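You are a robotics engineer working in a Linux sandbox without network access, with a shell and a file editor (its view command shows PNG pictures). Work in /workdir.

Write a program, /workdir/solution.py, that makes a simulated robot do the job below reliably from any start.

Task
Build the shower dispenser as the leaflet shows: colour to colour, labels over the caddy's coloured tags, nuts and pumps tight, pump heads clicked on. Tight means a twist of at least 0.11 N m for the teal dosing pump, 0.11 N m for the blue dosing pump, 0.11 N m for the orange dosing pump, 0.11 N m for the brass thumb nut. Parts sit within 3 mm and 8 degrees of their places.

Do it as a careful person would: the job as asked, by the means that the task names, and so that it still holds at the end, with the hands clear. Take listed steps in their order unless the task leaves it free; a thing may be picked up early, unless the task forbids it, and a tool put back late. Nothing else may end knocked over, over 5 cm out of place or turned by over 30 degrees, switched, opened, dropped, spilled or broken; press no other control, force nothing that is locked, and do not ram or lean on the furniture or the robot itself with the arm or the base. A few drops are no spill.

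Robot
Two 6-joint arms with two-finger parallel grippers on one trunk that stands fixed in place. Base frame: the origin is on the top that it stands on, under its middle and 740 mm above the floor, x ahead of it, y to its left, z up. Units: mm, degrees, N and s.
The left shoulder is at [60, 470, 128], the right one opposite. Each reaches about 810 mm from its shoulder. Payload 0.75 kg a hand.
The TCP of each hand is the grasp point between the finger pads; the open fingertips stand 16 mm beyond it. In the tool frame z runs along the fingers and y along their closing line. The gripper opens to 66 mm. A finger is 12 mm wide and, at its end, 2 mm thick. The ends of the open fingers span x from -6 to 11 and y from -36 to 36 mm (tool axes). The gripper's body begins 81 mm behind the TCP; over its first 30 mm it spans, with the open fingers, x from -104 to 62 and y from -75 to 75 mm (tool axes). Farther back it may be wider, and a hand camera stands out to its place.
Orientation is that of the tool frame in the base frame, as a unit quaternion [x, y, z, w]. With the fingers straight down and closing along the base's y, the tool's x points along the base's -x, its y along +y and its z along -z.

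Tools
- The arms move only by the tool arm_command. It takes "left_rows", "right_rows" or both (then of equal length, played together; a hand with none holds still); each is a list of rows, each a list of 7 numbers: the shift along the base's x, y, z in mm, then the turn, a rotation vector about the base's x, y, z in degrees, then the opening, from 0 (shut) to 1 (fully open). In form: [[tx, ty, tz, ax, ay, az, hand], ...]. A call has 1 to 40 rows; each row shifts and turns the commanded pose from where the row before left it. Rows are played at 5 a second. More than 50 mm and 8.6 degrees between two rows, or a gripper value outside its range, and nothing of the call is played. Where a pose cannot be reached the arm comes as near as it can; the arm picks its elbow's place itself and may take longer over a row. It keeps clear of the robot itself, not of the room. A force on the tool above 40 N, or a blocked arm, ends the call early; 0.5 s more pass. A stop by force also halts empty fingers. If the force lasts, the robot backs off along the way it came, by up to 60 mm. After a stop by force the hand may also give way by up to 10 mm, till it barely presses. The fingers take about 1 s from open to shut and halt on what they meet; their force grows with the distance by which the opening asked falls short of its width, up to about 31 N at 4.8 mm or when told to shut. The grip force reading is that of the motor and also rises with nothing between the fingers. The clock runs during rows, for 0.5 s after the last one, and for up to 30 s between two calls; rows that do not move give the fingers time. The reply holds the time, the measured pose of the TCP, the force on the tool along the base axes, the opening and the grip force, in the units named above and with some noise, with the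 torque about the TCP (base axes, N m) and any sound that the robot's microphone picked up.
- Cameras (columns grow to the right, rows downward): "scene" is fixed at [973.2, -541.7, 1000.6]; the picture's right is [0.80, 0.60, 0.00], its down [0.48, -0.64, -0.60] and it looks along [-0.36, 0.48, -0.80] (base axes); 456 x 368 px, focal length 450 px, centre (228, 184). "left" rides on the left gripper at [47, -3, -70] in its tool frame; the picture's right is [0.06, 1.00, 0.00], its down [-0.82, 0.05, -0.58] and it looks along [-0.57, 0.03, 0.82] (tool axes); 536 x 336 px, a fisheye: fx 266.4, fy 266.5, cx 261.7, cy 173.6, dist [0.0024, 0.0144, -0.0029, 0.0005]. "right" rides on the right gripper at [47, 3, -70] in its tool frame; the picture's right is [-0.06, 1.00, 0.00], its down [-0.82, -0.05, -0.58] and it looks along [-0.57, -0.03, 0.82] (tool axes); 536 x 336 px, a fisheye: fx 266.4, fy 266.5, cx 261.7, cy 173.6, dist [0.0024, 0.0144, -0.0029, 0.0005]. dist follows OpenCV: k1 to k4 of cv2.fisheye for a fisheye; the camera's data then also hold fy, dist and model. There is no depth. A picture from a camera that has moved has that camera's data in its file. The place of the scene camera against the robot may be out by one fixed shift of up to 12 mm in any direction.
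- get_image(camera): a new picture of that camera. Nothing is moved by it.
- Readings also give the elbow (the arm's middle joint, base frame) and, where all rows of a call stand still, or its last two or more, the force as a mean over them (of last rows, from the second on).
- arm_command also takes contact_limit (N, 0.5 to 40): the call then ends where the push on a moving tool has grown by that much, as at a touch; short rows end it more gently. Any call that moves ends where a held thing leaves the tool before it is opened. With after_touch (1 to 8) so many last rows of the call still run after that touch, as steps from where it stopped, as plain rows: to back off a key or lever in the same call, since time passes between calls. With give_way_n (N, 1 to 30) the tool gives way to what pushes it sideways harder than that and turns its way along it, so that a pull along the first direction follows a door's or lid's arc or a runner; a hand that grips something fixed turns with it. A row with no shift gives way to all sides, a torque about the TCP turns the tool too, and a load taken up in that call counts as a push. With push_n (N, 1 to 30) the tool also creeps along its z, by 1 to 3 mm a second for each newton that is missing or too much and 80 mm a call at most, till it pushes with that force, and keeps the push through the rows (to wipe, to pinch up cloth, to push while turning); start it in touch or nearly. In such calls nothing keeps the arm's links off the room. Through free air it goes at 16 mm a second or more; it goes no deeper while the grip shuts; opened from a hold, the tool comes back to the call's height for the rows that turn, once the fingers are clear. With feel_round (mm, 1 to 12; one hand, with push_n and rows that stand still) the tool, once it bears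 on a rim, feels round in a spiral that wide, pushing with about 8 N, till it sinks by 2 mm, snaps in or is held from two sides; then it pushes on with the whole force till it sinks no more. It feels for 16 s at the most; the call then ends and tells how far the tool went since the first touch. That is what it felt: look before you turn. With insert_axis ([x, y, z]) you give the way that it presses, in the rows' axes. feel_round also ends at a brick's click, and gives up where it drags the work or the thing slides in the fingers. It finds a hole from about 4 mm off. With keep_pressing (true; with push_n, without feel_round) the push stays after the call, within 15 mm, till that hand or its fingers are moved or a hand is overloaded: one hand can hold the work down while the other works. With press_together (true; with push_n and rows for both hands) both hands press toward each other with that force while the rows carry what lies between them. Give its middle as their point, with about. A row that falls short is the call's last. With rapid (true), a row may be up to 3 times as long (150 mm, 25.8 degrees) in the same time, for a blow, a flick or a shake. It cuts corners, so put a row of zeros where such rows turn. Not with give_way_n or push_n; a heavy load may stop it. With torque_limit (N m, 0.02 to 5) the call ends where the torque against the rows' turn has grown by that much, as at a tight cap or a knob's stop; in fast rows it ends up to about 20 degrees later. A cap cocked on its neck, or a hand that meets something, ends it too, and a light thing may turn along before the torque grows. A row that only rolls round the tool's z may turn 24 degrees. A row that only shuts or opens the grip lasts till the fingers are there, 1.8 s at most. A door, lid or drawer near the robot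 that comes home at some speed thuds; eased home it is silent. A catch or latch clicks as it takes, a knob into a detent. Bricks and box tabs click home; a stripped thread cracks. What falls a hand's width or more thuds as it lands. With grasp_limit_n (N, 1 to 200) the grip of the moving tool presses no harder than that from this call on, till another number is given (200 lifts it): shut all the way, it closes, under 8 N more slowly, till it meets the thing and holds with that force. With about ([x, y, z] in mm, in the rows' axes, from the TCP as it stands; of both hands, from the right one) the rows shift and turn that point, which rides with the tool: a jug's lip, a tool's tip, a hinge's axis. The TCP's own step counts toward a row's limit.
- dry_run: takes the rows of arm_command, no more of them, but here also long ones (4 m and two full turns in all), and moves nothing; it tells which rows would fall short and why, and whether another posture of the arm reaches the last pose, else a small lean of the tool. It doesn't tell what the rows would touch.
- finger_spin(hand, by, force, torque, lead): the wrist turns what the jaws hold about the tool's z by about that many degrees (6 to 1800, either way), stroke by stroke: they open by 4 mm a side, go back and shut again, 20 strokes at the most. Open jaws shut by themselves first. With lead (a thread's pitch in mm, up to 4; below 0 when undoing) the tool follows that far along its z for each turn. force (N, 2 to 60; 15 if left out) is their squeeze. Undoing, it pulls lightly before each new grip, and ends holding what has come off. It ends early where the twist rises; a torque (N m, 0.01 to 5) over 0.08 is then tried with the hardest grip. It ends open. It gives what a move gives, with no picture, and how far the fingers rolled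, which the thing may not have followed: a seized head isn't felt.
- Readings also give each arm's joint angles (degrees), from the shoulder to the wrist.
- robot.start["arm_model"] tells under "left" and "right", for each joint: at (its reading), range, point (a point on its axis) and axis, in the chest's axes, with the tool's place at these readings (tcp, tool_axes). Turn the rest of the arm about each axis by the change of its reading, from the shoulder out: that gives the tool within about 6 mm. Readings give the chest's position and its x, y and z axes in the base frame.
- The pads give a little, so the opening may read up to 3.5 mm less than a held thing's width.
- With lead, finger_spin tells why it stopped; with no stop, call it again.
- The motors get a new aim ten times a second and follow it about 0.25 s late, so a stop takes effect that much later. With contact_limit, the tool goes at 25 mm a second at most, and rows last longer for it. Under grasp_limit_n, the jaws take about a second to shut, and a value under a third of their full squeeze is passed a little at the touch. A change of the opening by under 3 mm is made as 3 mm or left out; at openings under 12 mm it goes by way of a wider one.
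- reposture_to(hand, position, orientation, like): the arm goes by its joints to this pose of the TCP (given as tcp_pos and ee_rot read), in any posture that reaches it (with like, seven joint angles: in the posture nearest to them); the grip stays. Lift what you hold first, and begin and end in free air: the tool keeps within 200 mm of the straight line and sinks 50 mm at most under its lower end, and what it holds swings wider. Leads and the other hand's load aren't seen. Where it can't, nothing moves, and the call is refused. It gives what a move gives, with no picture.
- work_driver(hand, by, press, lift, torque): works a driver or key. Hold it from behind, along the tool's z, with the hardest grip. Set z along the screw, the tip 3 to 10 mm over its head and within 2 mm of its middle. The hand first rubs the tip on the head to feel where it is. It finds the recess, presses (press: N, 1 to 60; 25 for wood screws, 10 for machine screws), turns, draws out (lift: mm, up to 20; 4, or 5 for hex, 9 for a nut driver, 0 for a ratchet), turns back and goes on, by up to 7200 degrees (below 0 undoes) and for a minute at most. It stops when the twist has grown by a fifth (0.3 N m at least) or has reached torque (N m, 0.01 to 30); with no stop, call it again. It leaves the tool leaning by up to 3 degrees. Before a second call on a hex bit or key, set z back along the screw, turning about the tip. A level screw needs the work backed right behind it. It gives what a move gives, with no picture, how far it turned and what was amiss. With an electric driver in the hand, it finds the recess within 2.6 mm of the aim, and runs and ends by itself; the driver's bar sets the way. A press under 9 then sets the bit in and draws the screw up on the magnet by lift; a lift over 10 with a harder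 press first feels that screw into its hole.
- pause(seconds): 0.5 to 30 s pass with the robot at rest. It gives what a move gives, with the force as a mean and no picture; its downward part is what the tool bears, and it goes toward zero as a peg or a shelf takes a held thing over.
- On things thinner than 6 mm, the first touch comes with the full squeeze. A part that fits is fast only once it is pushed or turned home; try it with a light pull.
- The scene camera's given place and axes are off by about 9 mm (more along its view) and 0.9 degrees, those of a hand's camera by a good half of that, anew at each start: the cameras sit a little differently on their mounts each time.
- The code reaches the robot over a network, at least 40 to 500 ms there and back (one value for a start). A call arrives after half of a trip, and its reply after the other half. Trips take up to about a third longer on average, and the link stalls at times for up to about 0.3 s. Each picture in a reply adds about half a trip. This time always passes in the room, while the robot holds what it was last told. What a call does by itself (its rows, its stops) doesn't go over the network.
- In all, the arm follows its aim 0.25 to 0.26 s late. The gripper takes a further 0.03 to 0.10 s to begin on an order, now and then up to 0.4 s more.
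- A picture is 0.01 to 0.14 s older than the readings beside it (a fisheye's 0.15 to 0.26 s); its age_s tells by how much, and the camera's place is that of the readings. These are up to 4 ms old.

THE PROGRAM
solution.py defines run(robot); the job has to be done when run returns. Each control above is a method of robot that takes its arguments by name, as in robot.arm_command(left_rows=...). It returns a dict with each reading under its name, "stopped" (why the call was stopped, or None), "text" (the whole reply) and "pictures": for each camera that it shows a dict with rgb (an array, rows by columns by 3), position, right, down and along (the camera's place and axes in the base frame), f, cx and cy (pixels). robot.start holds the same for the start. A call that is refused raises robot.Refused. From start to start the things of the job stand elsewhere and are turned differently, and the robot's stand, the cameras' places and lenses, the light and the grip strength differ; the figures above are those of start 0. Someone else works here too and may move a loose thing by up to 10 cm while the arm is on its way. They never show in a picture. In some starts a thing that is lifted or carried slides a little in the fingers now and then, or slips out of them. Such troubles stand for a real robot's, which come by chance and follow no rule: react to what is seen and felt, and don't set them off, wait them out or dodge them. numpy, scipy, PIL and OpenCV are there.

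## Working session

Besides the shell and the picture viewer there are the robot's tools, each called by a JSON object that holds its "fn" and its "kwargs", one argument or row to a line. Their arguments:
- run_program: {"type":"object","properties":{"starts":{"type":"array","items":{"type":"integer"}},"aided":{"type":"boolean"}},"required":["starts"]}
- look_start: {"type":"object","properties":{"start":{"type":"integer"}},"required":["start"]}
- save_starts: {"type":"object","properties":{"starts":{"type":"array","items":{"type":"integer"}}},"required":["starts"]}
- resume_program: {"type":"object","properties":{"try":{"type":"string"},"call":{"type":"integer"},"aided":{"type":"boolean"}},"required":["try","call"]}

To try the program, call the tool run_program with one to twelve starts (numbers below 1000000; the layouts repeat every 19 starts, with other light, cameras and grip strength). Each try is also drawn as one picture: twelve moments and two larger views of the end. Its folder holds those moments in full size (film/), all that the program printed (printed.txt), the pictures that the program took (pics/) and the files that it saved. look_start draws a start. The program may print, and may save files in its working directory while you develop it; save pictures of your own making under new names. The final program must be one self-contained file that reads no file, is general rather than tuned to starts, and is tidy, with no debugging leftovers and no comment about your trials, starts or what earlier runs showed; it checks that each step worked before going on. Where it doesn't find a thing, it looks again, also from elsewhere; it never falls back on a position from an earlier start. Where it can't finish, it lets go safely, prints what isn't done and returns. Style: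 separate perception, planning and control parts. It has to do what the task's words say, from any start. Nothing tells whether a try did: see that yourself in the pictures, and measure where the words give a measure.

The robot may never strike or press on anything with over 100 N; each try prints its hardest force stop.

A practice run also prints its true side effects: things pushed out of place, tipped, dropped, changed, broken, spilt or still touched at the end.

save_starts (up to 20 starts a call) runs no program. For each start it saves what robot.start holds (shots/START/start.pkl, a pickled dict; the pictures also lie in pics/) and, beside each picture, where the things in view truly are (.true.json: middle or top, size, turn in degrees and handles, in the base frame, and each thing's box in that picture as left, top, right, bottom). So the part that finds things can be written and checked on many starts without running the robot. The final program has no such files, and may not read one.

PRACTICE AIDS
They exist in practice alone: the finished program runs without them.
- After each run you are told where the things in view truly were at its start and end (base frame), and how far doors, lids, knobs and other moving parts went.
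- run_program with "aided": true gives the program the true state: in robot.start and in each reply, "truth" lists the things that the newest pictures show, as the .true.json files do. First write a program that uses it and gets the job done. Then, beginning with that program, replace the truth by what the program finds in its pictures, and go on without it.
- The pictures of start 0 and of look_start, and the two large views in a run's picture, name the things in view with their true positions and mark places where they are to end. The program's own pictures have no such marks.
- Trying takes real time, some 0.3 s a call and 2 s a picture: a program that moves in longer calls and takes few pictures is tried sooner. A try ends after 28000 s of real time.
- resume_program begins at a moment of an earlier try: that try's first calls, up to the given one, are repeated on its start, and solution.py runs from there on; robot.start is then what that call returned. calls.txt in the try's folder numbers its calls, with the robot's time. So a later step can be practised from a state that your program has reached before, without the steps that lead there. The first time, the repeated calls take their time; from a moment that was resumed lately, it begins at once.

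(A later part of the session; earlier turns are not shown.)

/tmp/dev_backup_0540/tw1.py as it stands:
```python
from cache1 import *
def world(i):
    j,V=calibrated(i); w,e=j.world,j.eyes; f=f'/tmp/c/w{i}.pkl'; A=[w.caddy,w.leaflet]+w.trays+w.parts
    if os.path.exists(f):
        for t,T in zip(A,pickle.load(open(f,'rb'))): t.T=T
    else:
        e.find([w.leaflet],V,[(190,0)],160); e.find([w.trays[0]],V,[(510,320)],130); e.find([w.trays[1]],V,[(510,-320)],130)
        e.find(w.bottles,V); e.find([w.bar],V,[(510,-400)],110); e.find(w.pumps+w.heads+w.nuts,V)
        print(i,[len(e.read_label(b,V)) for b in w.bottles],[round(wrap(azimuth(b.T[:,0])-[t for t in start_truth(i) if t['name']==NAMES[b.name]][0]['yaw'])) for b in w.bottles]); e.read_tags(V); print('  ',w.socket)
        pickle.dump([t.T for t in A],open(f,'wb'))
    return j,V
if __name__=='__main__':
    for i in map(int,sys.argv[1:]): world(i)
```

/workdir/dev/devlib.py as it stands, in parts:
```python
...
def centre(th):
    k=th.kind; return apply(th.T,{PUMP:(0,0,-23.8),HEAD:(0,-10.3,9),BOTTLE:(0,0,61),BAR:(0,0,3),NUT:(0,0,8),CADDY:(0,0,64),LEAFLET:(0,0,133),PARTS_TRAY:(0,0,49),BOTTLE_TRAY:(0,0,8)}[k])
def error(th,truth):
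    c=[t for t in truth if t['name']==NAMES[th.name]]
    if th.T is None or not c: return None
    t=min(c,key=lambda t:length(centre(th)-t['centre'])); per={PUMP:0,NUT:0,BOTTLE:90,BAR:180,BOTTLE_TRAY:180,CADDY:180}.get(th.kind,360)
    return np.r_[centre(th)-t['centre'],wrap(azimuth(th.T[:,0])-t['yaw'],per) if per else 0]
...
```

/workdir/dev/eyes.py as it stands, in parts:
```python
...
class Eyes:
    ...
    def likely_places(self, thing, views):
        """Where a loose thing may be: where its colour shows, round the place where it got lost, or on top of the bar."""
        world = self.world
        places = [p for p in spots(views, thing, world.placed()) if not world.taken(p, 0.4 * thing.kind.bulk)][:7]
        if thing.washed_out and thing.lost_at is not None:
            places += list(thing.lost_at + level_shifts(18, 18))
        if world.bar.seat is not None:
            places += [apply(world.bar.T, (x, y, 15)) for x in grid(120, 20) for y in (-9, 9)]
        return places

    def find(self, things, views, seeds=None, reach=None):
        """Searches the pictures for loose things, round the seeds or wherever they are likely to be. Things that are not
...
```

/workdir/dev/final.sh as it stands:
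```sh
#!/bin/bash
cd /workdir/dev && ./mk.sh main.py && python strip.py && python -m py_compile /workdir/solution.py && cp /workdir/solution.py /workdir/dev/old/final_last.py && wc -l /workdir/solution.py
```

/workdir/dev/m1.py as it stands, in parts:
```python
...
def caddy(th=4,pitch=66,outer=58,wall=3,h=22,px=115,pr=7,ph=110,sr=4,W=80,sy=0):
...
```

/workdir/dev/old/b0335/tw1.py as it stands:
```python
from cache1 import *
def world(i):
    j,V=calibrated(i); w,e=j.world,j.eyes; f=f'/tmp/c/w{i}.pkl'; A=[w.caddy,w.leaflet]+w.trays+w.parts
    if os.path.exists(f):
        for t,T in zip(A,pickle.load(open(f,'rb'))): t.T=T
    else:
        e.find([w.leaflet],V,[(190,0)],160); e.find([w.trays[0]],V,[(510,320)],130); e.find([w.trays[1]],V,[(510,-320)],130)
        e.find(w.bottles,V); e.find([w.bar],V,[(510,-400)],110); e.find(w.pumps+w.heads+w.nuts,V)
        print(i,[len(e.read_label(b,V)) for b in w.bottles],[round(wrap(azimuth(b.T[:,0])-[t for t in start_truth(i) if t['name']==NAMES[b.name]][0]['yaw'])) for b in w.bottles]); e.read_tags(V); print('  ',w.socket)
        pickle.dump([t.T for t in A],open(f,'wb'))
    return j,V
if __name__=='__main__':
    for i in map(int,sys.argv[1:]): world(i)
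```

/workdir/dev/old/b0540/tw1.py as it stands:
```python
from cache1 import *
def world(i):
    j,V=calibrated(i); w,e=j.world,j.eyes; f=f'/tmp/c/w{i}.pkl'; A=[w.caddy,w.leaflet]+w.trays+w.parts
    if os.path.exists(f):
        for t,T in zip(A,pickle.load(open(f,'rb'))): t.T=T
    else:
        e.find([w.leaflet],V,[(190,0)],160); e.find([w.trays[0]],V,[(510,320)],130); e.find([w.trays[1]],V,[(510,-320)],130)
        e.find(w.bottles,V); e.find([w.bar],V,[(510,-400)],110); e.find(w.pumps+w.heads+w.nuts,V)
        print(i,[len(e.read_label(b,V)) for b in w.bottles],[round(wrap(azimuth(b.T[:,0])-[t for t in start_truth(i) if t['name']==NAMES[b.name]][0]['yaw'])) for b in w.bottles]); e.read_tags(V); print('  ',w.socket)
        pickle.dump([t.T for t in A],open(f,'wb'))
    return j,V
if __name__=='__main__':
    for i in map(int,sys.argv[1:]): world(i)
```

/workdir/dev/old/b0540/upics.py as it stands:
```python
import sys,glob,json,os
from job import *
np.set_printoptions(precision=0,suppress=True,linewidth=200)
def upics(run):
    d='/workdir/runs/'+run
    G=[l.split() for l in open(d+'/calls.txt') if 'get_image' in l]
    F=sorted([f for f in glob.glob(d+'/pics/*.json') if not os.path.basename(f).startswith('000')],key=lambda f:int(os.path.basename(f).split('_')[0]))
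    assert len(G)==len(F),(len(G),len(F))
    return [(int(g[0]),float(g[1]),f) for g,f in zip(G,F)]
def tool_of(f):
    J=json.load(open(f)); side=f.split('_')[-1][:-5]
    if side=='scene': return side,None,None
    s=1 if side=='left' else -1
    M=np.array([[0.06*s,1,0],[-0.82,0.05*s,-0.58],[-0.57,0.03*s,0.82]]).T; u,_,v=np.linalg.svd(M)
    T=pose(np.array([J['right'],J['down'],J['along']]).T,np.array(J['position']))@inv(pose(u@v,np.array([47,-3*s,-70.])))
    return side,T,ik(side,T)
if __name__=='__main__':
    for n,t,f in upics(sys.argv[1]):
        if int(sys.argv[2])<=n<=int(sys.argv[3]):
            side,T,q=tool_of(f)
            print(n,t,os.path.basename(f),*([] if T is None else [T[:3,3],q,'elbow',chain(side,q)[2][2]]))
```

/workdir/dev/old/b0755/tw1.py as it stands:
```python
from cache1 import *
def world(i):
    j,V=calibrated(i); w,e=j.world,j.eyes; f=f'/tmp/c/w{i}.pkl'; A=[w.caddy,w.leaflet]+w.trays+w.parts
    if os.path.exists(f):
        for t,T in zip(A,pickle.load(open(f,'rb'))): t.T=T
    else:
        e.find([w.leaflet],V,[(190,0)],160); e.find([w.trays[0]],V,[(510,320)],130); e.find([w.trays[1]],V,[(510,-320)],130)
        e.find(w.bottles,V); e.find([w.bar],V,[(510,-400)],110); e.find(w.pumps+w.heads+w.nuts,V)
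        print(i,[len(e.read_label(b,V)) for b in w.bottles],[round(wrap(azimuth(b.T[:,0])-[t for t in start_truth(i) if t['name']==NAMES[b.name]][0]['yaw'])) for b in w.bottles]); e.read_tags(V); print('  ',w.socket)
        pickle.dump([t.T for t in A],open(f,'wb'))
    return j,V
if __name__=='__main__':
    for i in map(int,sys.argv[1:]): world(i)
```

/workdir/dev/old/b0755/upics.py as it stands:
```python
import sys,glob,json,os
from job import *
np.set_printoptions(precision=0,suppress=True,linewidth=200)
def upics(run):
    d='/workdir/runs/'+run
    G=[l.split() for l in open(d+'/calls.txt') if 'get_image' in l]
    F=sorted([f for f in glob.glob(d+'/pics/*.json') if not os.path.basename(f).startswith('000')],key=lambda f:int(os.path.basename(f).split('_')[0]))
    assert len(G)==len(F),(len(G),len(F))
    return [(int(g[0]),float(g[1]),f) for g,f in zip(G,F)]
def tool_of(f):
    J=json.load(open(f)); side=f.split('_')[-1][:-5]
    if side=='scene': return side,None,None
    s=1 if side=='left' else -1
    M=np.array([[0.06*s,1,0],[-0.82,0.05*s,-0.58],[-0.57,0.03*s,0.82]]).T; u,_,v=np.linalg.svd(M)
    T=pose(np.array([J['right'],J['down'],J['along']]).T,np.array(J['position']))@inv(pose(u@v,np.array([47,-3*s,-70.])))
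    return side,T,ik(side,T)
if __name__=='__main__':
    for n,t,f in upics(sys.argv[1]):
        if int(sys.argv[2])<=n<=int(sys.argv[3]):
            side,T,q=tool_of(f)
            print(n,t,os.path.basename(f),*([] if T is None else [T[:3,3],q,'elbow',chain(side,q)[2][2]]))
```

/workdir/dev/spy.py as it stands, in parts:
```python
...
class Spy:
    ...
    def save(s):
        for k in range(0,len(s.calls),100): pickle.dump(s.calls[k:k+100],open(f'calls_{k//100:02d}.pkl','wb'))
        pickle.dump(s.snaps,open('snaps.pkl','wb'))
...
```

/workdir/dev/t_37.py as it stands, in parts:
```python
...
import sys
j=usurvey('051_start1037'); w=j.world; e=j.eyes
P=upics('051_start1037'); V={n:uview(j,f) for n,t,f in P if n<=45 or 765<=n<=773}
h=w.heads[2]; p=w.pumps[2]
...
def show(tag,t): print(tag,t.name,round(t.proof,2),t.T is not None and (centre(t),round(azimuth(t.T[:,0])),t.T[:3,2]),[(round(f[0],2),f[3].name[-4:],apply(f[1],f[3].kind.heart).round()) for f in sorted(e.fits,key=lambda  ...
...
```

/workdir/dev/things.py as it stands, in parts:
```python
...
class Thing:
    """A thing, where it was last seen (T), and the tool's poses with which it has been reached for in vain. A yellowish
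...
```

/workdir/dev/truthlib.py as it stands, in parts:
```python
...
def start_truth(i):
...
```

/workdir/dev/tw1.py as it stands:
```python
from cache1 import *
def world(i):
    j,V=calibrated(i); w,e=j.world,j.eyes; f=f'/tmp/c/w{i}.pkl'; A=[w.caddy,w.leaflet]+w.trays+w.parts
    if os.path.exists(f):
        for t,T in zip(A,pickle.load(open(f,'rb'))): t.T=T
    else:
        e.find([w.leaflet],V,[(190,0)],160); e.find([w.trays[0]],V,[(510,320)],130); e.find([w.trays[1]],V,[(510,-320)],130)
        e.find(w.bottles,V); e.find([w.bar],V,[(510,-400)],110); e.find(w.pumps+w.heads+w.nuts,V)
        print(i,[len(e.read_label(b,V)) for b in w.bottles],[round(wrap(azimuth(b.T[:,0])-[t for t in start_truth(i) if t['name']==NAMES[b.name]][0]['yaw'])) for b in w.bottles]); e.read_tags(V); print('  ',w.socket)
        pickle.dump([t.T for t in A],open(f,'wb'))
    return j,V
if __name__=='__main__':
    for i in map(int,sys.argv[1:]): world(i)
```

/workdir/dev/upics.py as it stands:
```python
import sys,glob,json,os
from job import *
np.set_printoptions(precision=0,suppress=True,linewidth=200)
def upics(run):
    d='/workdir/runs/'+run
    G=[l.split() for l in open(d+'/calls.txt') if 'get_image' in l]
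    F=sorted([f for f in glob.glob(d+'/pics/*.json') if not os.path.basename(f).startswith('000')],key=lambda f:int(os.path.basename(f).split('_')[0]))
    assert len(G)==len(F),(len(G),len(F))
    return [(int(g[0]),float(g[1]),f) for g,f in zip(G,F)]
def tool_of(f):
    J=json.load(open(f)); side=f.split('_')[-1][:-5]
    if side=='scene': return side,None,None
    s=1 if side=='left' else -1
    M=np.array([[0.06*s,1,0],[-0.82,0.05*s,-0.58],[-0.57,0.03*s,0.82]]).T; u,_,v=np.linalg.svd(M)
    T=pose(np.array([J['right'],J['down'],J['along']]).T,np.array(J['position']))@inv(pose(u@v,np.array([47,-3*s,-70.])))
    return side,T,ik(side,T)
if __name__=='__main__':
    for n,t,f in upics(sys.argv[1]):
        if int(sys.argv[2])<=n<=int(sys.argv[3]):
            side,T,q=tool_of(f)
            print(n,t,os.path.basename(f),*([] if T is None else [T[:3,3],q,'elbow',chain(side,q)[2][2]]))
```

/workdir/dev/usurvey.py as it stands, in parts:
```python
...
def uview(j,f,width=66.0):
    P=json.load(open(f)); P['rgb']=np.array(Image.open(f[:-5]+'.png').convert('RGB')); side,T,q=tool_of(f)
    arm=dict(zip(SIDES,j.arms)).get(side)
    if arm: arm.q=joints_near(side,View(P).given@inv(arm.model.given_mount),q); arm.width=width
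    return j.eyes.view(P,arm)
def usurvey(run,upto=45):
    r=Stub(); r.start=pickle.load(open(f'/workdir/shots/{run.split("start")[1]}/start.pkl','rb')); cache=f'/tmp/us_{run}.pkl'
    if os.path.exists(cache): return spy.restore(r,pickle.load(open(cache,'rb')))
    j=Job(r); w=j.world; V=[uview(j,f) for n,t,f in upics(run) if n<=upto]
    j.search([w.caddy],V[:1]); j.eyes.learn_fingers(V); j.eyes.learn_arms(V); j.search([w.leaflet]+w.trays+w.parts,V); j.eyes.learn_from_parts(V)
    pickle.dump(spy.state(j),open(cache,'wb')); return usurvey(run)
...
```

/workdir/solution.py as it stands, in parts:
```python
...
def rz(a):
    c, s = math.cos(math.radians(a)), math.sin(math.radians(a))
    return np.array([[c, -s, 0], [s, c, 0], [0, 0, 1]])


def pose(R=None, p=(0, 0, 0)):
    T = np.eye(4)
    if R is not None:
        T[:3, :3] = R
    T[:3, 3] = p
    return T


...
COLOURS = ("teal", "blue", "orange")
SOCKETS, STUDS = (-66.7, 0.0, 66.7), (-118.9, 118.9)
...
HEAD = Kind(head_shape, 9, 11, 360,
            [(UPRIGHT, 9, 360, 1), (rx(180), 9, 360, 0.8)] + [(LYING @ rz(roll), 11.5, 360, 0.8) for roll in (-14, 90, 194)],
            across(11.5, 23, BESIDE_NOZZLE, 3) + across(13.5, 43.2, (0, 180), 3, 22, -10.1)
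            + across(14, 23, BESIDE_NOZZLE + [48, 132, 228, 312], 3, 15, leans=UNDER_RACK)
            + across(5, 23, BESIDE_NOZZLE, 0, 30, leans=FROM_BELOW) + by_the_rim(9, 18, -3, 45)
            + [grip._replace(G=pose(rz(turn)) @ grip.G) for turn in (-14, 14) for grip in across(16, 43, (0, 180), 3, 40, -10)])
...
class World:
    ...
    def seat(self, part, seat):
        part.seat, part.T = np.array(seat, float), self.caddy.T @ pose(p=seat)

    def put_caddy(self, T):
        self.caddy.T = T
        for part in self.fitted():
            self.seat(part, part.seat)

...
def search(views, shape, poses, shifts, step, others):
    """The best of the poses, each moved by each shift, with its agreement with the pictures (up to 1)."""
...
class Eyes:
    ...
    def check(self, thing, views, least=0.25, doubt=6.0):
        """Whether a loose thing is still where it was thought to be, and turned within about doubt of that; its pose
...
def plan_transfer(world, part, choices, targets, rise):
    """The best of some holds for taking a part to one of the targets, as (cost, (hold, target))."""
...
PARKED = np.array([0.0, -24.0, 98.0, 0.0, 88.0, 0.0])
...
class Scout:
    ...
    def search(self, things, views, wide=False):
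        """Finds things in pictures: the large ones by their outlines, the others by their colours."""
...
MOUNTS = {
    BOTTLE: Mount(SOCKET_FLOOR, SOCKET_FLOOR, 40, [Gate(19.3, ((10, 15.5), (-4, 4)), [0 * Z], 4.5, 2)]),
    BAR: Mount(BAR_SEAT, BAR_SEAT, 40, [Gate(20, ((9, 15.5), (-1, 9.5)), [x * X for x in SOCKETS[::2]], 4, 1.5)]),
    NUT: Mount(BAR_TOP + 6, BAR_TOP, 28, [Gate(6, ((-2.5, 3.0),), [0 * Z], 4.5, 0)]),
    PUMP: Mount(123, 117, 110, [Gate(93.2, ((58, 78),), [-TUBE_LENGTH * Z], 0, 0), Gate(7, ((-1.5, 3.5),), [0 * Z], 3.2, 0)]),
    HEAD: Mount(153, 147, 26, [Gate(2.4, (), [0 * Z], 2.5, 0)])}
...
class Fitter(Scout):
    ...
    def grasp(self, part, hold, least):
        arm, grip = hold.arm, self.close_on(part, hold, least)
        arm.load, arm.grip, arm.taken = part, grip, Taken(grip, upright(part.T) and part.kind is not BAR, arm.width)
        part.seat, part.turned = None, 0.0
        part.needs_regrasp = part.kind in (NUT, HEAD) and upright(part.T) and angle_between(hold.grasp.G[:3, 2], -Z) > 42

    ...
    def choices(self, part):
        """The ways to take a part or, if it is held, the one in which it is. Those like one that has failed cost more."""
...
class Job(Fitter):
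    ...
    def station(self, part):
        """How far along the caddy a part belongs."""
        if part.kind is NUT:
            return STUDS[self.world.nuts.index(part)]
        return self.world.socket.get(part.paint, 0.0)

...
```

```bash
cd /workdir/dev && sed -i "/print(np.round(spots/d" t_37.py; cat > t_40.py <<'EOF'
from tw1 import *
for i in map(int,sys.argv[1:]):
    j,V=world(i); w=j.world; tr=start_truth(i); t0=time.process_time(); P=w.pumps+w.heads+w.nuts
    for t in w.parts:
        if not hasattr(t,'washed_out'): t.__dict__={**Thing(t.name,t.kind,t.paint).__dict__,**t.__dict__}
    j.eyes.find(P,V); E=[error(t,tr) for t in P]; m=np.median([e for e in E if e is not None],0)
    print(i,round(time.process_time()-t0),[(t.name,round(t.proof,2),None if e is None else (e-m).round()) for t,e in zip(P,E) if e is None or np.abs(e-m).max()>5 or t.proof<0.4],flush=True)
EOF
(timeout 170 python t_40.py 0 2 4 6 8 10 12 14 16 18 > /tmp/b.txt 2>&1 &); python t_37.py a | sed 's/np.float64//g' | cut -c1-110; timeout 120 python t_40.py 1 3 5 7 9 13 15 17; cat /tmp/b.txt
```

```text
all first nut 0.81 (array([592.6, 280.1,  12. ]), -8, array([-0.,  0.,  1.])) [((0.81), ' nut', array([593., 2
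all second nut 0.74 (array([593.2, 360.9,  11.9]), 17, array([-0.,  0.,  1.])) [((0.81), ' nut', array([593., 
plain orange pump head 0.62 (array([514.3, 403.1,  13.1]), 39, array([-0.,  0.,  1.])) [((0.81), ' nut', array
plain orange pump 0.0 False [((0.81), ' nut', array([593., 280.,  12.])), ((0.81), ' nut', array([593., 280., 
26.178898334503174
1 23 [('blue pump head', np.float64(0.4), array([-0.,  0., -0.,  0.]))]
3 20 []
5 25 []
7 18 []
9 23 []
0 20 [('teal pump', np.float64(0.34), array([1., 2., 0., 0.]))]
2 19 []
4 17 []
6 19 []
8 16 []
10 26 [('orange pump', np.float64(0.38), array([-1.,  1.,  0.,  0.]))]
12 24 []
```

```bash
cd /workdir/dev && pkill -f t_40.py; cat > t_41.py <<'EOF'
from t_37 import *
h.T=pose(rz(39),(507.8,411.1,4))
if sys.argv[1]=='a':
    S2=S+[uview(j,f) for n,t,f in P if 45<n<=69]
    e.find([p],S2); show('second sweep',p)
else:
    w.put_caddy(pose(rz(86),(341,29,0))); w.socket=dict(zip(COLOURS,SOCKETS))
    for q in w.bottles+[w.bar]+w.nuts+w.pumps+w.heads[:2]: w.seat(q,(j.station(q),0,MOUNTS[q.kind].home))
    print('check',e.check(h,[uview(j,[f for n,t,f in P if n==729][0],59)],0.35),getattr(e,'proofs',e.proof),centre(h))
    for a in j.arms: a.q=PARKED.copy(); a.width=a.opening=66
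    m=MOUNTS[HEAD]; c,pl=plan_transfer(w,h,j.choices(h),[w.caddy.T@pose(p=(j.station(h),0,m.loose))],m.rise); print(c,pl and pl[0].grasp.width)
    for t in w.bottles+[w.bar]+w.nuts+w.pumps+w.heads: t.seat=None
    j2=usurvey('051_start1037'); w2=j2.world; S3=[uview(j2,f) for n,t,f in P if n<=45]
    j2.search([w2.trays[1]]+w2.bottles+[w2.bar],S3); print([(t.name,round(t.proof,2),centre(t).round()) for t in [w2.trays[1]]+w2.bottles+[w2.bar]])
EOF
(python t_41.py a > /tmp/a.txt 2>&1 &); python t_41.py b| sed 's/np.float64//g'; cat /tmp/a.txt| sed 's/np.float64//g' | cut -c1-300
./final.sh; python names.py ../solution.py | grep -v "^unused [a-zA-Z_0-9]* [a-z_]* [0-9]*$"; grep -nE "note\(|tru\(|checkpoint|#D|#R|open\(|pickle|truth" ../solution.py; awk 'length>132' ../solution.py; diff old/final_050.py ../solution.py | grep '^>' | cut -c1-140
```

```text
check True 0.6112448015625432 [514.9 403.3  13. ]
7.96540876857452 23
[('bottle tray', (0.67), array([ 513., -357.,    7.])), ('teal bottle', (0.61), array([ 584., -307.,   65.])), ('blue bottle', (0.62), array([ 502., -307.,   65.])), ('orange bottle', (0.63), array([ 419., -306.,   66.])), ('locking bar', (0.44), array([ 512., -427.,   21.]))]
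second sweep orange pump 0.69 (array([594.9, 418.3,  17.6]), 52, array([-0.6, -0.8,  0. ])) [((0.69), 'pump', array([575., 393.,  19.])), ((0.62), 'pump', array([575., 393.,  19.])), ((0.62), 'pump', array([575., 393.,  19.])), ((0.23), 'pump', array([577., 394.,  13.]))]
2849 /workdir/solution.py
unused globals ['run']
unused methods/attrs []
unknown self attrs set()
>     """A thing, where it was last seen (T), and the tool's poses with which it has been reached for in vain. A yellowish
>     one loses its colour in glare, and then shows only by its brightness (washed_out). A nut or head that got lost after
>     it was handled may lie any way up (tumbled). Once a thing is fitted: where it sits in the caddy's frame (seat), how it
>     is turned there (swivel), how far it has been screwed down (turned), and whether it is tight or has clicked on (fast)."""
>         self.washed_out = kind.build("glare") if paint in ("orange", "brass") else None
>         self.T = self.seat = self.lost_at = None
>     if paint == "glare":
>         return red + green
>     def fit(self, thing, shape, T, views):
>         for slack in (3.0, 1.0):
>             seen = sightings(views, shape, T, sigma, slack, others)
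>         proof = search(views[:3], shape, [T], np.zeros((1, 3)), 1.5, others)[1] if seen else 0.0
>     def leads(self, thing, shape, views, seeds, reach):
>         """The best fit of a loose thing's shape round each promising seed, in any way that it can lie."""
>                 headings = np.linspace(0, rest.period, 1 + int(rest.period / turn_step(shape, step)), endpoint=False)
>                     T, score = search(near, shape, poses, level_shifts(reach, step), step, others)
>                     rough += [(score * odds, T, near, odds)] if self.is_free(thing, T, 0) else []
>             T, _ = narrow(near, shape, T, 1.2 * step, turn_step(shape, step), others)
>             T, seen, proof = self.fit(thing, shape, T, views)
>             fits += [(proof * odds, T, seen)] if proof * odds > 0.2 and self.is_free(thing, T) else []
>     def is_free(self, thing, T, margin=0.4):
>         """Whether no other part is where a thing's heart would be, or within that share of its bulk."""
>         return thing.kind not in PART_KINDS or not self.world.taken(apply(T, thing.kind.heart), margin * thing.kind.bulk)
> 
>     def likely_places(self, thing, views):
>         """Where a loose thing may be: where its colour shows, round the place where it got lost, or on top of the bar."""
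>         world = self.world
>         places = [p for p in spots(views, thing, world.placed()) if not world.taken(p, 0.4 * thing.kind.bulk)][:7]
>         if thing.washed_out and thing.lost_at is not None:
>             places += list(thing.lost_at + level_shifts(18, 18))
>         if world.bar.seat is not None:
>             places += [apply(world.bar.T, (x, y, 15)) for x in grid(120, 20) for y in (-9, 9)]
>         return places
> 
>         """Searches the pictures for loose things, round the seeds or wherever they are likely to be. Things that are not
>             where = views, seeds or self.likely_places(thing, views), reach or 0.9 * thing.kind.bulk
>             leads = self.leads(thing, thing.shape, *where)
>             if thing.washed_out and all(proof < 0.55 for proof, _, _ in leads):
>                 leads += [(0.75 * proof, T, seen) for proof, T, seen in self.leads(thing, thing.washed_out, *where)
>                           if proof > 0.42 and len(seen) > 1]
>             fits += [(*lead, thing) for lead in leads]
>         for proof, T, seen, thing in allot(fits):
>         if thing.washed_out and proof < 0.4:
>             in_glare = self.refit(thing, thing.washed_out, thing.T, sigma, views, 8, turn)
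>             T, proof = in_glare if in_glare[1] > max(1.3 * proof, 0.42) else (T, proof)
>         part.lost_at = part.lost_at if last is None else last
```

```bash
cd /workdir/dev && cp ../solution.py old/final_052.py; mkdir -p old/b1146 && cp geo.py kin.py shapes.py things.py room.py camera.py calib.py eyes.py plan.py grasp.py control.py job.py old/b1146/; pgrep -fa "python t_"
```

```text
(no output)
```

{"fn": "run_program", "kwargs": {
  "starts": [1023,1025,1026,1027,1028]
}}

```text
start 1023: the program ran to its end; ended at 1530 s after 748 calls; force stops 0; side effects: none; picture: runs/053_start1023/film.png
truly, at the start (base frame, mm): dispenser caddy middle [459.0, -40.0, 64.0], turned 102.0 degrees; teal pump bottle middle [583.0, -309.0, 65.0], turned 83.0 degrees; blue pump bottle middle [502.0, -299.0, 65.0], turned 83.0 degrees; orange pump bottle middle [421.0, -290.0, 65.0], turned 83.0 degrees; locking bar middle [500.0, -420.0, 19.0], turned 173.0 degrees; teal dosing pump middle [601.0, 461.0, 15.0], turned 9.0 degrees; teal pump head middle [502.0, 264.0, 13.0], turned 94.0 degrees; blue dosing pump middle [435.0, 173.0, 15.0], turned -90.0 degrees; blue pump head middle [497.0, 330.0, 13.0], turned 94.0 degrees; orange dosing pump middle [578.0, 216.0, 15.0], turned -41.0 degrees; orange pump head middle [444.0, 420.0, 13.0], turned 142.0 degrees; brass thumb nut middle [570.0, 295.0, 12.0], turned 94.0 degrees; brass thumb nut middle [564.0, 375.0, 12.0], turned 94.0 degrees; dispenser leaflet middle [184.0, 52.0, 133.0], turned 88.0 degrees; pump parts tray middle [492.0, 330.0, 49.0], turned 94.0 degrees; pump bottle tray middle [508.0, -350.0, 8.0], turned 83.0 degrees
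truly, at the end (base frame, mm): dispenser caddy middle [341.0, 34.0, 64.0], turned 87.0 degrees; teal pump bottle middle [337.0, -32.0, 70.0], turned 86.0 degrees; blue pump bottle middle [341.0, 34.0, 70.0], turned 86.0 degrees; orange pump bottle middle [344.0, 100.0, 70.0], turned 86.0 degrees; locking bar middle [342.0, 34.0, 113.0], turned 87.0 degrees; teal dosing pump middle [337.0, -32.0, 93.0], turned 52.0 degrees; teal pump head middle [347.0, -32.0, 156.0], turned 87.0 degrees; blue dosing pump middle [341.0, 34.0, 93.0], turned 100.0 degrees; blue pump head middle [351.0, 33.0, 156.0], turned 86.0 degrees; orange dosing pump middle [344.0, 100.0, 93.0], turned 55.0 degrees; orange pump head middle [354.0, 99.0, 156.0], turned 87.0 degrees; brass thumb nut middle [335.0, -84.0, 124.0], turned -65.0 degrees; brass thumb nut middle [347.0, 152.0, 124.0], turned -123.0 degrees; pump parts tray middle [492.0, 329.0, 49.0], turned 94.0 degrees; pump bottle tray middle [508.0, -350.0, 8.0], turned 83.0 degrees
The first nut is screwed down; the wrist read 0.40 N m.
The second nut is screwed down; the wrist read 0.29 N m.
The teal pump is screwed down; the wrist read 0.63 N m.
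Setback: the blue pump sits askew.
The orange pump is screwed down; the wrist read 0.36 N m.
The blue pump is screwed down; the wrist read 0.48 N m.
The dispenser is built.

start 1025: the program ran to its end; ended at 1452 s after 694 calls; force stops 0; side effects: none; picture: runs/053_start1025/film.png
truly, at the start (base frame, mm): dispenser caddy middle [467.0, -14.0, 64.0], turned 98.0 degrees; teal pump bottle middle [577.0, -258.0, 65.0], turned 96.0 degrees; blue pump bottle middle [512.0, -311.0, 65.0], turned -25.0 degrees; orange pump bottle middle [414.0, -275.0, 65.0], turned 96.0 degrees; locking bar middle [520.0, -384.0, 19.0], turned -174.0 degrees; teal dosing pump middle [354.0, 324.0, 15.0], turned 5.0 degrees; teal pump head middle [538.0, 248.0, 13.0], turned 89.0 degrees; blue dosing pump middle [663.0, 285.0, 19.0], turned 58.0 degrees; blue pump head middle [490.0, 294.0, 13.0], turned 172.0 degrees; orange dosing pump middle [433.0, 133.0, 15.0], turned 93.0 degrees; orange pump head middle [541.0, 380.0, 13.0], turned 89.0 degrees; brass thumb nut middle [608.0, 272.0, 12.0], turned 89.0 degrees; brass thumb nut middle [610.0, 352.0, 12.0], turned 89.0 degrees; dispenser leaflet middle [182.0, -23.0, 133.0], turned 90.0 degrees; pump bottle tray middle [513.0, -315.0, 8.0], turned 96.0 degrees; pump parts tray middle [534.0, 314.0, 49.0], turned 89.0 degrees
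truly, at the end (base frame, mm): dispenser caddy middle [330.0, 38.0, 64.0], turned 91.0 degrees; teal pump bottle middle [331.0, -28.0, 70.0], turned 90.0 degrees; blue pump bottle middle [330.0, 38.0, 70.0], turned 89.0 degrees; orange pump bottle middle [330.0, 104.0, 70.0], turned 89.0 degrees; locking bar middle [331.0, 37.0, 113.0], turned -90.0 degrees; teal dosing pump middle [331.0, -28.0, 93.0], turned 61.0 degrees; teal pump head middle [341.0, -28.0, 156.0], turned 89.0 degrees; blue dosing pump middle [330.0, 38.0, 93.0], turned 38.0 degrees; blue pump head middle [341.0, 38.0, 156.0], turned 91.0 degrees; orange dosing pump middle [330.0, 104.0, 93.0], turned -60.0 degrees; orange pump head middle [340.0, 104.0, 156.0], turned 91.0 degrees; brass thumb nut middle [332.0, -80.0, 124.0], turned 38.0 degrees; brass thumb nut middle [329.0, 156.0, 124.0], turned -176.0 degrees; pump parts tray middle [534.0, 314.0, 49.0], turned 89.0 degrees; pump bottle tray middle [513.0, -315.0, 8.0], turned 96.0 degrees
Setback: something is in the way of the fingers at the caddy.
The first nut is screwed down; the wrist read 0.36 N m.
The second nut is screwed down; the wrist read 0.41 N m.
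The teal pump is screwed down; the wrist read 0.44 N m.
The blue pump is screwed down; the wrist read 0.29 N m.
The orange pump is screwed down; the wrist read 0.48 N m.
The dispenser is built.

start 1026: the program ran to its end; ended at 1665 s after 752 calls; force stops 0; side effects: none; picture: runs/053_start1026/film.png
truly, at the start (base frame, mm): dispenser caddy middle [489.0, 51.0, 64.0], turned 79.0 degrees; teal pump bottle middle [588.0, -236.0, 65.0], turned 80.0 degrees; blue pump bottle middle [507.0, -221.0, 65.0], turned 80.0 degrees; orange pump bottle middle [427.0, -206.0, 65.0], turned 80.0 degrees; locking bar middle [497.0, -341.0, 19.0], turned 170.0 degrees; teal dosing pump middle [459.0, 558.0, 15.0], turned 58.0 degrees; teal pump head middle [508.0, 314.0, 13.0], turned 92.0 degrees; blue dosing pump middle [414.0, 271.0, 25.0], turned 87.0 degrees; blue pump head middle [464.0, 378.0, 13.0], turned -140.0 degrees; orange dosing pump middle [324.0, 250.0, 15.0], turned 55.0 degrees; orange pump head middle [513.0, 441.0, 13.0], turned -89.0 degrees; brass thumb nut middle [577.0, 342.0, 12.0], turned 92.0 degrees; brass thumb nut middle [574.0, 422.0, 12.0], turned 92.0 degrees; pump parts tray middle [501.0, 380.0, 49.0], turned 92.0 degrees; dispenser leaflet middle [180.0, 50.0, 133.0], turned 92.0 degrees; pump bottle tray middle [510.0, -273.0, 8.0], turned 80.0 degrees
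truly, at the end (base frame, mm): dispenser caddy middle [330.0, 30.0, 64.0], turned 86.0 degrees; teal pump bottle middle [325.0, -36.0, 70.0], turned 85.0 degrees; blue pump bottle middle [330.0, 30.0, 70.0], turned 85.0 degrees; orange pump bottle middle [335.0, 96.0, 70.0], turned 86.0 degrees; locking bar middle [331.0, 30.0, 113.0], turned 86.0 degrees; teal dosing pump middle [325.0, -36.0, 93.0], turned -95.0 degrees; teal pump head middle [335.0, -36.0, 156.0], turned 85.0 degrees; blue dosing pump middle [330.0, 30.0, 93.0], turned 87.0 degrees; blue pump head middle [341.0, 30.0, 156.0], turned 86.0 degrees; orange dosing pump middle [335.0, 96.0, 93.0], turned 56.0 degrees; orange pump head middle [345.0, 95.0, 156.0], turned 85.0 degrees; brass thumb nut middle [339.0, 148.0, 124.0], turned -171.0 degrees; brass thumb nut middle [322.0, -87.0, 124.0], turned -106.0 degrees; pump parts tray middle [499.0, 379.0, 49.0], turned 92.0 degrees; pump bottle tray middle [510.0, -273.0, 8.0], turned 80.0 degrees
The first nut is screwed down; the wrist read 0.39 N m.
The second nut is screwed down; the wrist read 0.38 N m.
The teal pump is screwed down; the wrist read 0.50 N m.
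The blue pump is screwed down; the wrist read 0.31 N m.
The orange pump is screwed down; the wrist read 0.30 N m.
The dispenser is built.

start 1027: the program ran to its end; ended at 1612 s after 695 calls; force stops 0; side effects: none; picture: runs/053_start1027/film.png
truly, at the start (base frame, mm): dispenser caddy middle [488.0, 8.0, 64.0], turned 77.0 degrees; teal pump bottle middle [591.0, -323.0, 65.0], turned 73.0 degrees; blue pump bottle middle [513.0, -299.0, 65.0], turned 73.0 degrees; orange pump bottle middle [434.0, -275.0, 65.0], turned 73.0 degrees; locking bar middle [489.0, -418.0, 19.0], turned 163.0 degrees; teal dosing pump middle [311.0, 346.0, 15.0], turned 96.0 degrees; teal pump head middle [515.0, 254.0, 13.0], turned 90.0 degrees; blue dosing pump middle [339.0, 365.0, 15.0], turned -83.0 degrees; blue pump head middle [520.0, 336.0, 13.0], turned -31.0 degrees; orange dosing pump middle [352.0, 194.0, 15.0], turned -20.0 degrees; orange pump head middle [485.0, 421.0, 13.0], turned 150.0 degrees; brass thumb nut middle [585.0, 280.0, 12.0], turned 90.0 degrees; brass thumb nut middle [585.0, 360.0, 12.0], turned 90.0 degrees; dispenser leaflet middle [160.0, 3.0, 133.0], turned 91.0 degrees; pump parts tray middle [510.0, 320.0, 49.0], turned 90.0 degrees; pump bottle tray middle [509.0, -351.0, 8.0], turned 73.0 degrees
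truly, at the end (base frame, mm): dispenser caddy middle [321.0, 46.0, 64.0], turned 80.0 degrees; teal pump bottle middle [309.0, -19.0, 70.0], turned 79.0 degrees; blue pump bottle middle [321.0, 45.0, 70.0], turned 80.0 degrees; orange pump bottle middle [332.0, 110.0, 70.0], turned 80.0 degrees; locking bar middle [321.0, 46.0, 113.0], turned -100.0 degrees; teal dosing pump middle [309.0, -19.0, 93.0], turned 36.0 degrees; teal pump head middle [319.0, -21.0, 156.0], turned 80.0 degrees; blue dosing pump middle [321.0, 45.0, 93.0], turned 66.0 degrees; blue pump head middle [331.0, 44.0, 156.0], turned 81.0 degrees; orange dosing pump middle [332.0, 110.0, 93.0], turned 49.0 degrees; orange pump head middle [342.0, 108.0, 156.0], turned 80.0 degrees; brass thumb nut middle [301.0, -71.0, 124.0], turned 94.0 degrees; brass thumb nut middle [341.0, 162.0, 124.0], turned 150.0 degrees; pump parts tray middle [510.0, 320.0, 49.0], turned 90.0 degrees; pump bottle tray middle [509.0, -351.0, 8.0], turned 73.0 degrees
The first nut is screwed down; the wrist read 0.32 N m.
The second nut is screwed down; the wrist read 0.43 N m.
The teal pump is screwed down; the wrist read 0.52 N m.
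The blue pump is screwed down; the wrist read 0.53 N m.
The orange pump is screwed down; the wrist read 0.42 N m.
The dispenser is built.

start 1028: the program ran to its end; ended at 1521 s after 660 calls; force stops 0; side effects: none; picture: runs/053_start1028/film.png
truly, at the start (base frame, mm): dispenser caddy middle [490.0, -34.0, 64.0], turned 84.0 degrees; teal pump bottle middle [591.0, -297.0, 65.0], turned 84.0 degrees; blue pump bottle middle [502.0, -294.0, 65.0], turned 101.0 degrees; orange pump bottle middle [428.0, -280.0, 65.0], turned 84.0 degrees; locking bar middle [509.0, -409.0, 19.0], turned 174.0 degrees; teal dosing pump middle [641.0, 376.0, 16.0], turned 66.0 degrees; teal pump head middle [505.0, 252.0, 13.0], turned 85.0 degrees; blue dosing pump middle [496.0, 158.0, 15.0], turned -89.0 degrees; blue pump head middle [510.0, 317.0, 13.0], turned 85.0 degrees; orange dosing pump middle [376.0, 305.0, 19.0], turned -168.0 degrees; orange pump head middle [480.0, 415.0, 13.0], turned 165.0 degrees; brass thumb nut middle [576.0, 272.0, 12.0], turned 85.0 degrees; brass thumb nut middle [583.0, 351.0, 12.0], turned 85.0 degrees; pump parts tray middle [505.0, 318.0, 49.0], turned 85.0 degrees; dispenser leaflet middle [218.0, 31.0, 133.0], turned 96.0 degrees; pump bottle tray middle [516.0, -340.0, 8.0], turned 84.0 degrees
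truly, at the end (base frame, mm): dispenser caddy middle [356.0, 40.0, 64.0], turned 89.0 degrees; teal pump bottle middle [354.0, -26.0, 70.0], turned 89.0 degrees; blue pump bottle middle [356.0, 40.0, 70.0], turned 88.0 degrees; orange pump bottle middle [358.0, 106.0, 70.0], turned 88.0 degrees; locking bar middle [357.0, 40.0, 113.0], turned 89.0 degrees; teal dosing pump middle [354.0, -26.0, 93.0], turned 4.0 degrees; teal pump head middle [364.0, -26.0, 156.0], turned 89.0 degrees; blue dosing pump middle [356.0, 40.0, 93.0], turned -109.0 degrees; blue pump head middle [366.0, 40.0, 156.0], turned 88.0 degrees; orange dosing pump middle [358.0, 106.0, 93.0], turned 55.0 degrees; orange pump head middle [368.0, 105.0, 156.0], turned 88.0 degrees; brass thumb nut middle [359.0, 158.0, 124.0], turned 160.0 degrees; brass thumb nut middle [353.0, -78.0, 124.0], turned 176.0 degrees; pump parts tray middle [512.0, 316.0, 49.0], turned 85.0 degrees; pump bottle tray middle [516.0, -340.0, 8.0], turned 84.0 degrees
The first nut is screwed down; the wrist read 0.10 N m.
The second nut is screwed down; the wrist read 0.44 N m.
The teal pump is screwed down; the wrist read 0.56 N m.
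The blue pump is screwed down; the wrist read 0.54 N m.
The orange pump is screwed down; the wrist read 0.36 N m.
The dispenser is built.
```

```bash
cd /workdir/dev; grep -n "twist" control.py; grep -n "def roll" -A22 control.py; grep -n "def __init__" -A16 control.py | head -30; grep -n "def set_fingers" -A14 control.py; grep -n "def play\|def command\|def send" -A22 control.py; python upics.py 053_start1028 180 400 | cut -c1-85 | awk '{print}' | head -70
```

```text
29:        self.twist = -T[:3, 2] @ reply[f"{side}_wrist_torque"]
180:    def roll(self, angle, pace=20.0, **options):
181-        """Turns the tool about its own axis, clockwise as seen from behind."""
182-        axis = self.aim(self.q, self.slack)[:3, 2]
183-        return self.play([np.r_[0, 0, 0, angle * axis], np.zeros(6)], pace, **options)
17:    def __init__(self, robot, side):
18-        self.robot, self.side, self.heard = robot, side, ""
19-        self.model = ArmModel(side, inv(self.read(robot.start)) @ View(robot.start["pictures"][side]).given)
20-        self.slack, self.strain, self.opening = np.zeros(6), np.zeros(6), FULL_OPENING
21-        self.load = self.grip = self.taken = None
22-        self.beside = Room([])
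23-
24-    def read(self, reply):
25-        side = self.side
26-        T = pose(Rotation.from_quat(reply[f"{side}_ee_rot"]).as_matrix(), reply[f"{side}_tcp_pos"])
27-        self.q = joints_near(side, T, np.delete(reply[f"{side}_joint angles"], 2))
28-        self.width, self.force = reply[f"{side}_gripper_width"], np.array(reply[f"{side}_force"])
29-        self.twist = -T[:3, 2] @ reply[f"{side}_wrist_torque"]
30-        self.heard += "".join(line for line in reply["text"].splitlines() if line.startswith("heard"))
31-        return T
32-
33-    def tool(self):
176:    def set_fingers(self, opening):
177-        self.opening = float(np.clip(opening, 0, FULL_OPENING))
178-        self.play([np.zeros(6)] * 2)
179-
180-    def roll(self, angle, pace=20.0, **options):
181-        """Turns the tool about its own axis, clockwise as seen from behind."""
182-        axis = self.aim(self.q, self.slack)[:3, 2]
183-        return self.play([np.r_[0, 0, 0, angle * axis], np.zeros(6)], pace, **options)
43:    def play(self, steps, most_turn=8.5, **options):
44-        """Plays steps of the commanded pose, and returns why they were stopped, if so."""
45-        rows = []
46-        for step in steps:
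47-            pieces = math.ceil(max(length(step[:3]) / 49, length(step[3:]) / most_turn, 1))
48-            rows += [[*(step / pieces).tolist(), self.opening / FULL_OPENING]] * pieces
49-        for first in range(0, len(rows), 40):
50-            reply = self.robot.arm_command(**{f"{self.side}_rows": rows[first:first + 40]}, **options)
51-            self.read(reply)
52-            if reply["stopped"]:
53-                self.slack, self.strain = np.zeros(6), np.zeros(6)
54-                return reply["stopped"]
55-        return None
56-
57:    def play_aims(self, aims, **options):
58-        return self.play([step_between(a, b) for a, b in zip(aims, aims[1:])] + [np.zeros(6)], **options)
59-
60-    def paced(self, way, pace):
61-        """Joint angles, row by row, along a way; no row is longer than pace, and the ends are eased."""
62-        dense = [self.q]
63-        for q in way:
64-            dense += list(np.linspace(dense[-1], q, 2 + int(np.abs(q - dense[-1]).max() / 3))[1:])
65-        steps = [step_between(fk(self.side, a), fk(self.side, b)) for a, b in zip(dense, dense[1:])]
66-        effort = np.cumsum([0] + [max(length(s[:3]) / pace, length(s[3:]) / min(pace, 7.5), 1e-6) for s in steps])
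67-        marks = np.cumsum([1.0] if effort[-1] < 0.4 else [0.6] + [1.0] * int(effort[-1]) + [0.5, 0.2])
68-        return np.array([np.interp(marks / marks[-1] * effort[-1], effort, joint) for joint in np.array(dense).T]).T
69-
70-    def follow(self, way, pace=40.0, touch=None):
71-        """Goes through joint waypoints. With touch (N), it stops at such a push and tells whether it did."""
72-        aims, slack, last, run = [self.aim(self.q, self.slack)], self.slack, self.q, np.zeros(6)
73-        for k, q in enumerate(self.paced(way, pace)):
74-            move = q - last
75-            run = np.where(move * run < 0, 0, run) + move
76-            slack = np.where(np.abs(run) > 0.05 + 0.3 * self.LEAST_STEP, np.sign(run) * self.FRICTION, slack)
77-            aims += [self.aim(last, (self.slack + 3 * slack) / 4)] * (k == 0) + [self.aim(q, slack)]
78-            last = q
79-        stopped = self.play_aims(aims, **({"contact_limit": touch} if touch else {}))
185 462.2 218_right.json [365.  33. 136.] [ 54.  36.  57.  15.  69. 144.] elbow [ 192
187 464.7 220_right.json [365.  34. 129.] [ 54.  36.  58.  15.  67. 144.] elbow [ 192
191 470.7 225_right.json [362.  16. 182.] [ 53.  31.  56.  15.  74. 144.] elbow [ 185
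194 482.1 228_left.json [452.  19. 198.] [  35.   40.   48.   49.   79. -127.] elbow 
197 494.8 232_right.json [426.  33. 218.] [  39.   35.   61.   64.   64. -144.] elbow
200 507.0 235_left.json [593. 386.  72.] [-2. 43. 60. 32. 82. 71.] elbow [306. 479. 3
207 518.0 242_left.json [585. 359.  40.] [ 1. 42. 67. 32. 75. 70.] elbow [306. 466. 3
209 523.1 245_left.json [366. -83. 168.] [ 56.  40.  48.  18.  65. 142.] elbow [193. 
211 525.8 247_left.json [358. -65. 163.] [ 56.  34.  58.  19.  60. 140.] elbow [183. 
218 537.3 254_left.json [367. -82. 139.] [ 55.  40.  53.  20.  60. 139.] elbow [194. 
221 541.8 257_left.json [368. -55. 186.] [ 54.  34.  55.  20.  65. 139.] elbow [188. 
224 550.9 261_right.json [370. -79. 199.] [50. 28. 55.  3. 94.  2.] elbow [ 183. -321
226 554.3 263_right.json [368. -73. 196.] [  51.   28.   56.    3.   93. -149.] elbow
233 572.6 270_right.json [363. -74. 143.] [  51.   28.   67.    4.   84. -149.] elbow
239 590.7 277_right.json [363. -75. 140.] [  51.   28.   67.    4.   84. -149.] elbow
244 605.6 282_right.json [365. -72. 139.] [  51.   29.   66.    3.   84. -149.] elbow
252 623.5 291_right.json [363. -74. 139.] [  51.   28.   68.    4.   82. -150.] elbow
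257 641.1 296_right.json [366. -73. 138.] [  51.   28.   67.    4.   82. -149.] elbow
263 658.6 303_right.json [364. -72. 141.] [  51.   28.   66.    4.   83. -149.] elbow
271 677.6 311_right.json [352. -75. 143.] [  52.   25.   71.    3.   81. -150.] elbow
277 688.3 318_right.json [357. -75. 138.] [ 52.  27.  70.   3.  81. -60.] elbow [ 175
293 710.0 334_right.json [354. -75. 191.] [52. 26. 60.  4. 91.  0.] elbow [ 174. -324
296 720.5 337_left.json [575. 270.  79.] [ 20.  41.  56.   2.  80. 138.] elbow [288. 
301 729.0 343_left.json [580. 270.  40.] [ 20.  46.  55.   2.  77. 139.] elbow [300. 
304 739.4 346_left.json [358. 143. 167.] [  47.   15.   82.    1.   81. -105.] elbow 
306 742.3 348_left.json [340. 132. 160.] [  50.   15.   84.    2.   79. -101.] elbow 
311 750.5 353_left.json [360. 145. 137.] [  46.   17.   85.    2.   76. -108.] elbow 
315 756.6 357_left.json [359. 145. 192.] [  46.   15.   77.    2.   86. -108.] elbow 
317 762.1 359_left.json [364. 147. 200.] [46. 14. 76.  2. 86. -3.] elbow [152. 375. 4
319 765.5 362_left.json [366. 146. 203.] [ 46.  14.  76.   2.  86. 150.] elbow [152. 
326 786.0 369_left.json [359. 147. 142.] [ 47.  16.  86.   1.  76. 149.] elbow [154. 
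331 802.8 374_left.json [361. 146. 145.] [ 46.  16.  85.   1.  76. 149.] elbow [155. 
337 820.7 381_left.json [358. 149. 139.] [ 46.  15.  87.   2.  76. 149.] elbow [154. 
343 839.3 387_left.json [356. 149. 139.] [ 46.  15.  87.   2.  75. 149.] elbow [154. 
348 855.5 393_left.json [356. 149. 139.] [ 46.  15.  87.   3.  75. 149.] elbow [154. 
353 871.9 398_left.json [355. 148. 139.] [ 46.  15.  87.   3.  75. 149.] elbow [154. 
361 892.6 406_left.json [353. 149. 135.] [ 47.  15.  88.   2.  75. 150.] elbow [152. 
367 901.7 413_left.json [353. 151. 135.] [47. 15. 89.  2. 74. 61.] elbow [151. 373. 4
375 913.0 421_left.json [353. 152. 188.] [47. 13. 81.  1. 83.  0.] elbow [145. 380. 4
377 921.1 423_left.json [656. 370.  80.] [  7.  39.  63.   8.  56. -21.] elbow [293. 
382 930.0 428_left.json [683. 371.  44.] [  7.  47.  54.   8.  56. -21.] elbow [319. 
384 934.2 430_left.json [608. 495.  48.] [ -11.   44.   59.   23.   78. -106.] elbow 
389 943.0 435_left.json [604. 514.  76.] [ -13.   43.   56.   23.   83. -107.] elbow 
391 952.3 438_left.json [595. 457.  60.] [ 14.  45.  59. -36.  85. 107.] elbow [308. 
396 961.0 443_left.json [598. 491.  35.] [ 11.  46.  63. -38.  79. 108.] elbow [313. 
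398 966.8 445_left.json [357. -31. 250.] [ 45.  34.  49.  49.  81. 101.] elbow [215. 
400 969.6 447_left.json [348. -46. 251.] [ 46.  35.  48.  48.  79. 103.] elbow [212. 
```

```bash
cd /workdir/dev; sed -n '257,293p' ../runs/053_start1028/calls.txt | awk '{printf "%s:%s%s ",$1,$2,($4=="get_image"?"I":"")}'; echo; sed -n '353,375p' ../runs/053_start1028/calls.txt | awk '{printf "%s:%s%s ",$1,$2,($4=="get_image"?"I":"")}'; echo; grep -hE "stroke|last " ../runs/04[0-3]*/printed.txt | head -24 | cut -c1-170; python - <<'EOF'
from upics import *
from PIL import Image, ImageDraw
P=[(n,f) for n,t,f in upics('053_start1028') if n in (263,271,277,293,367,375)]
W=Image.new('RGB',(536*3,336*2))
for k,(n,f) in enumerate(P):
    im=Image.open(f[:-5]+'.png').convert('RGB'); ImageDraw.Draw(im).text((4,4),str(n),fill='red'); W.paste(im,(k%3*536,k//3*336))
W.save('/tmp/m.png')
EOF
```

```text
257:641.1I 258:642.7 259:644.3 260:652.6 261:653.9 262:658.1 263:658.6I 264:660.5 265:661.8 266:663.2 267:664.8 268:671.5 269:672.9 270:677.1 271:677.6I 272:679.5 273:681.1 274:685.2 275:686.5 276:687.9 277:688.3I 278:689.8 279:691.2 280:692.6 281:693.9 282:695.5 283:696.6 284:697.8 285:699.0 286:700.4 287:701.7 288:703.1 289:704.4 290:705.8 291:707.3 292:709.6 293:710.0I 
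353:871.9I 354:873.4 355:874.7 356:876.0 357:877.6 358:886.6 359:888.0 360:892.1 361:892.6I 362:894.1 363:895.5 364:898.6 365:900.1 366:901.2 367:901.7I 368:903.2 369:904.5 370:905.7 371:907.1 372:908.4 373:910.0 374:912.4 375:913.0I 
```

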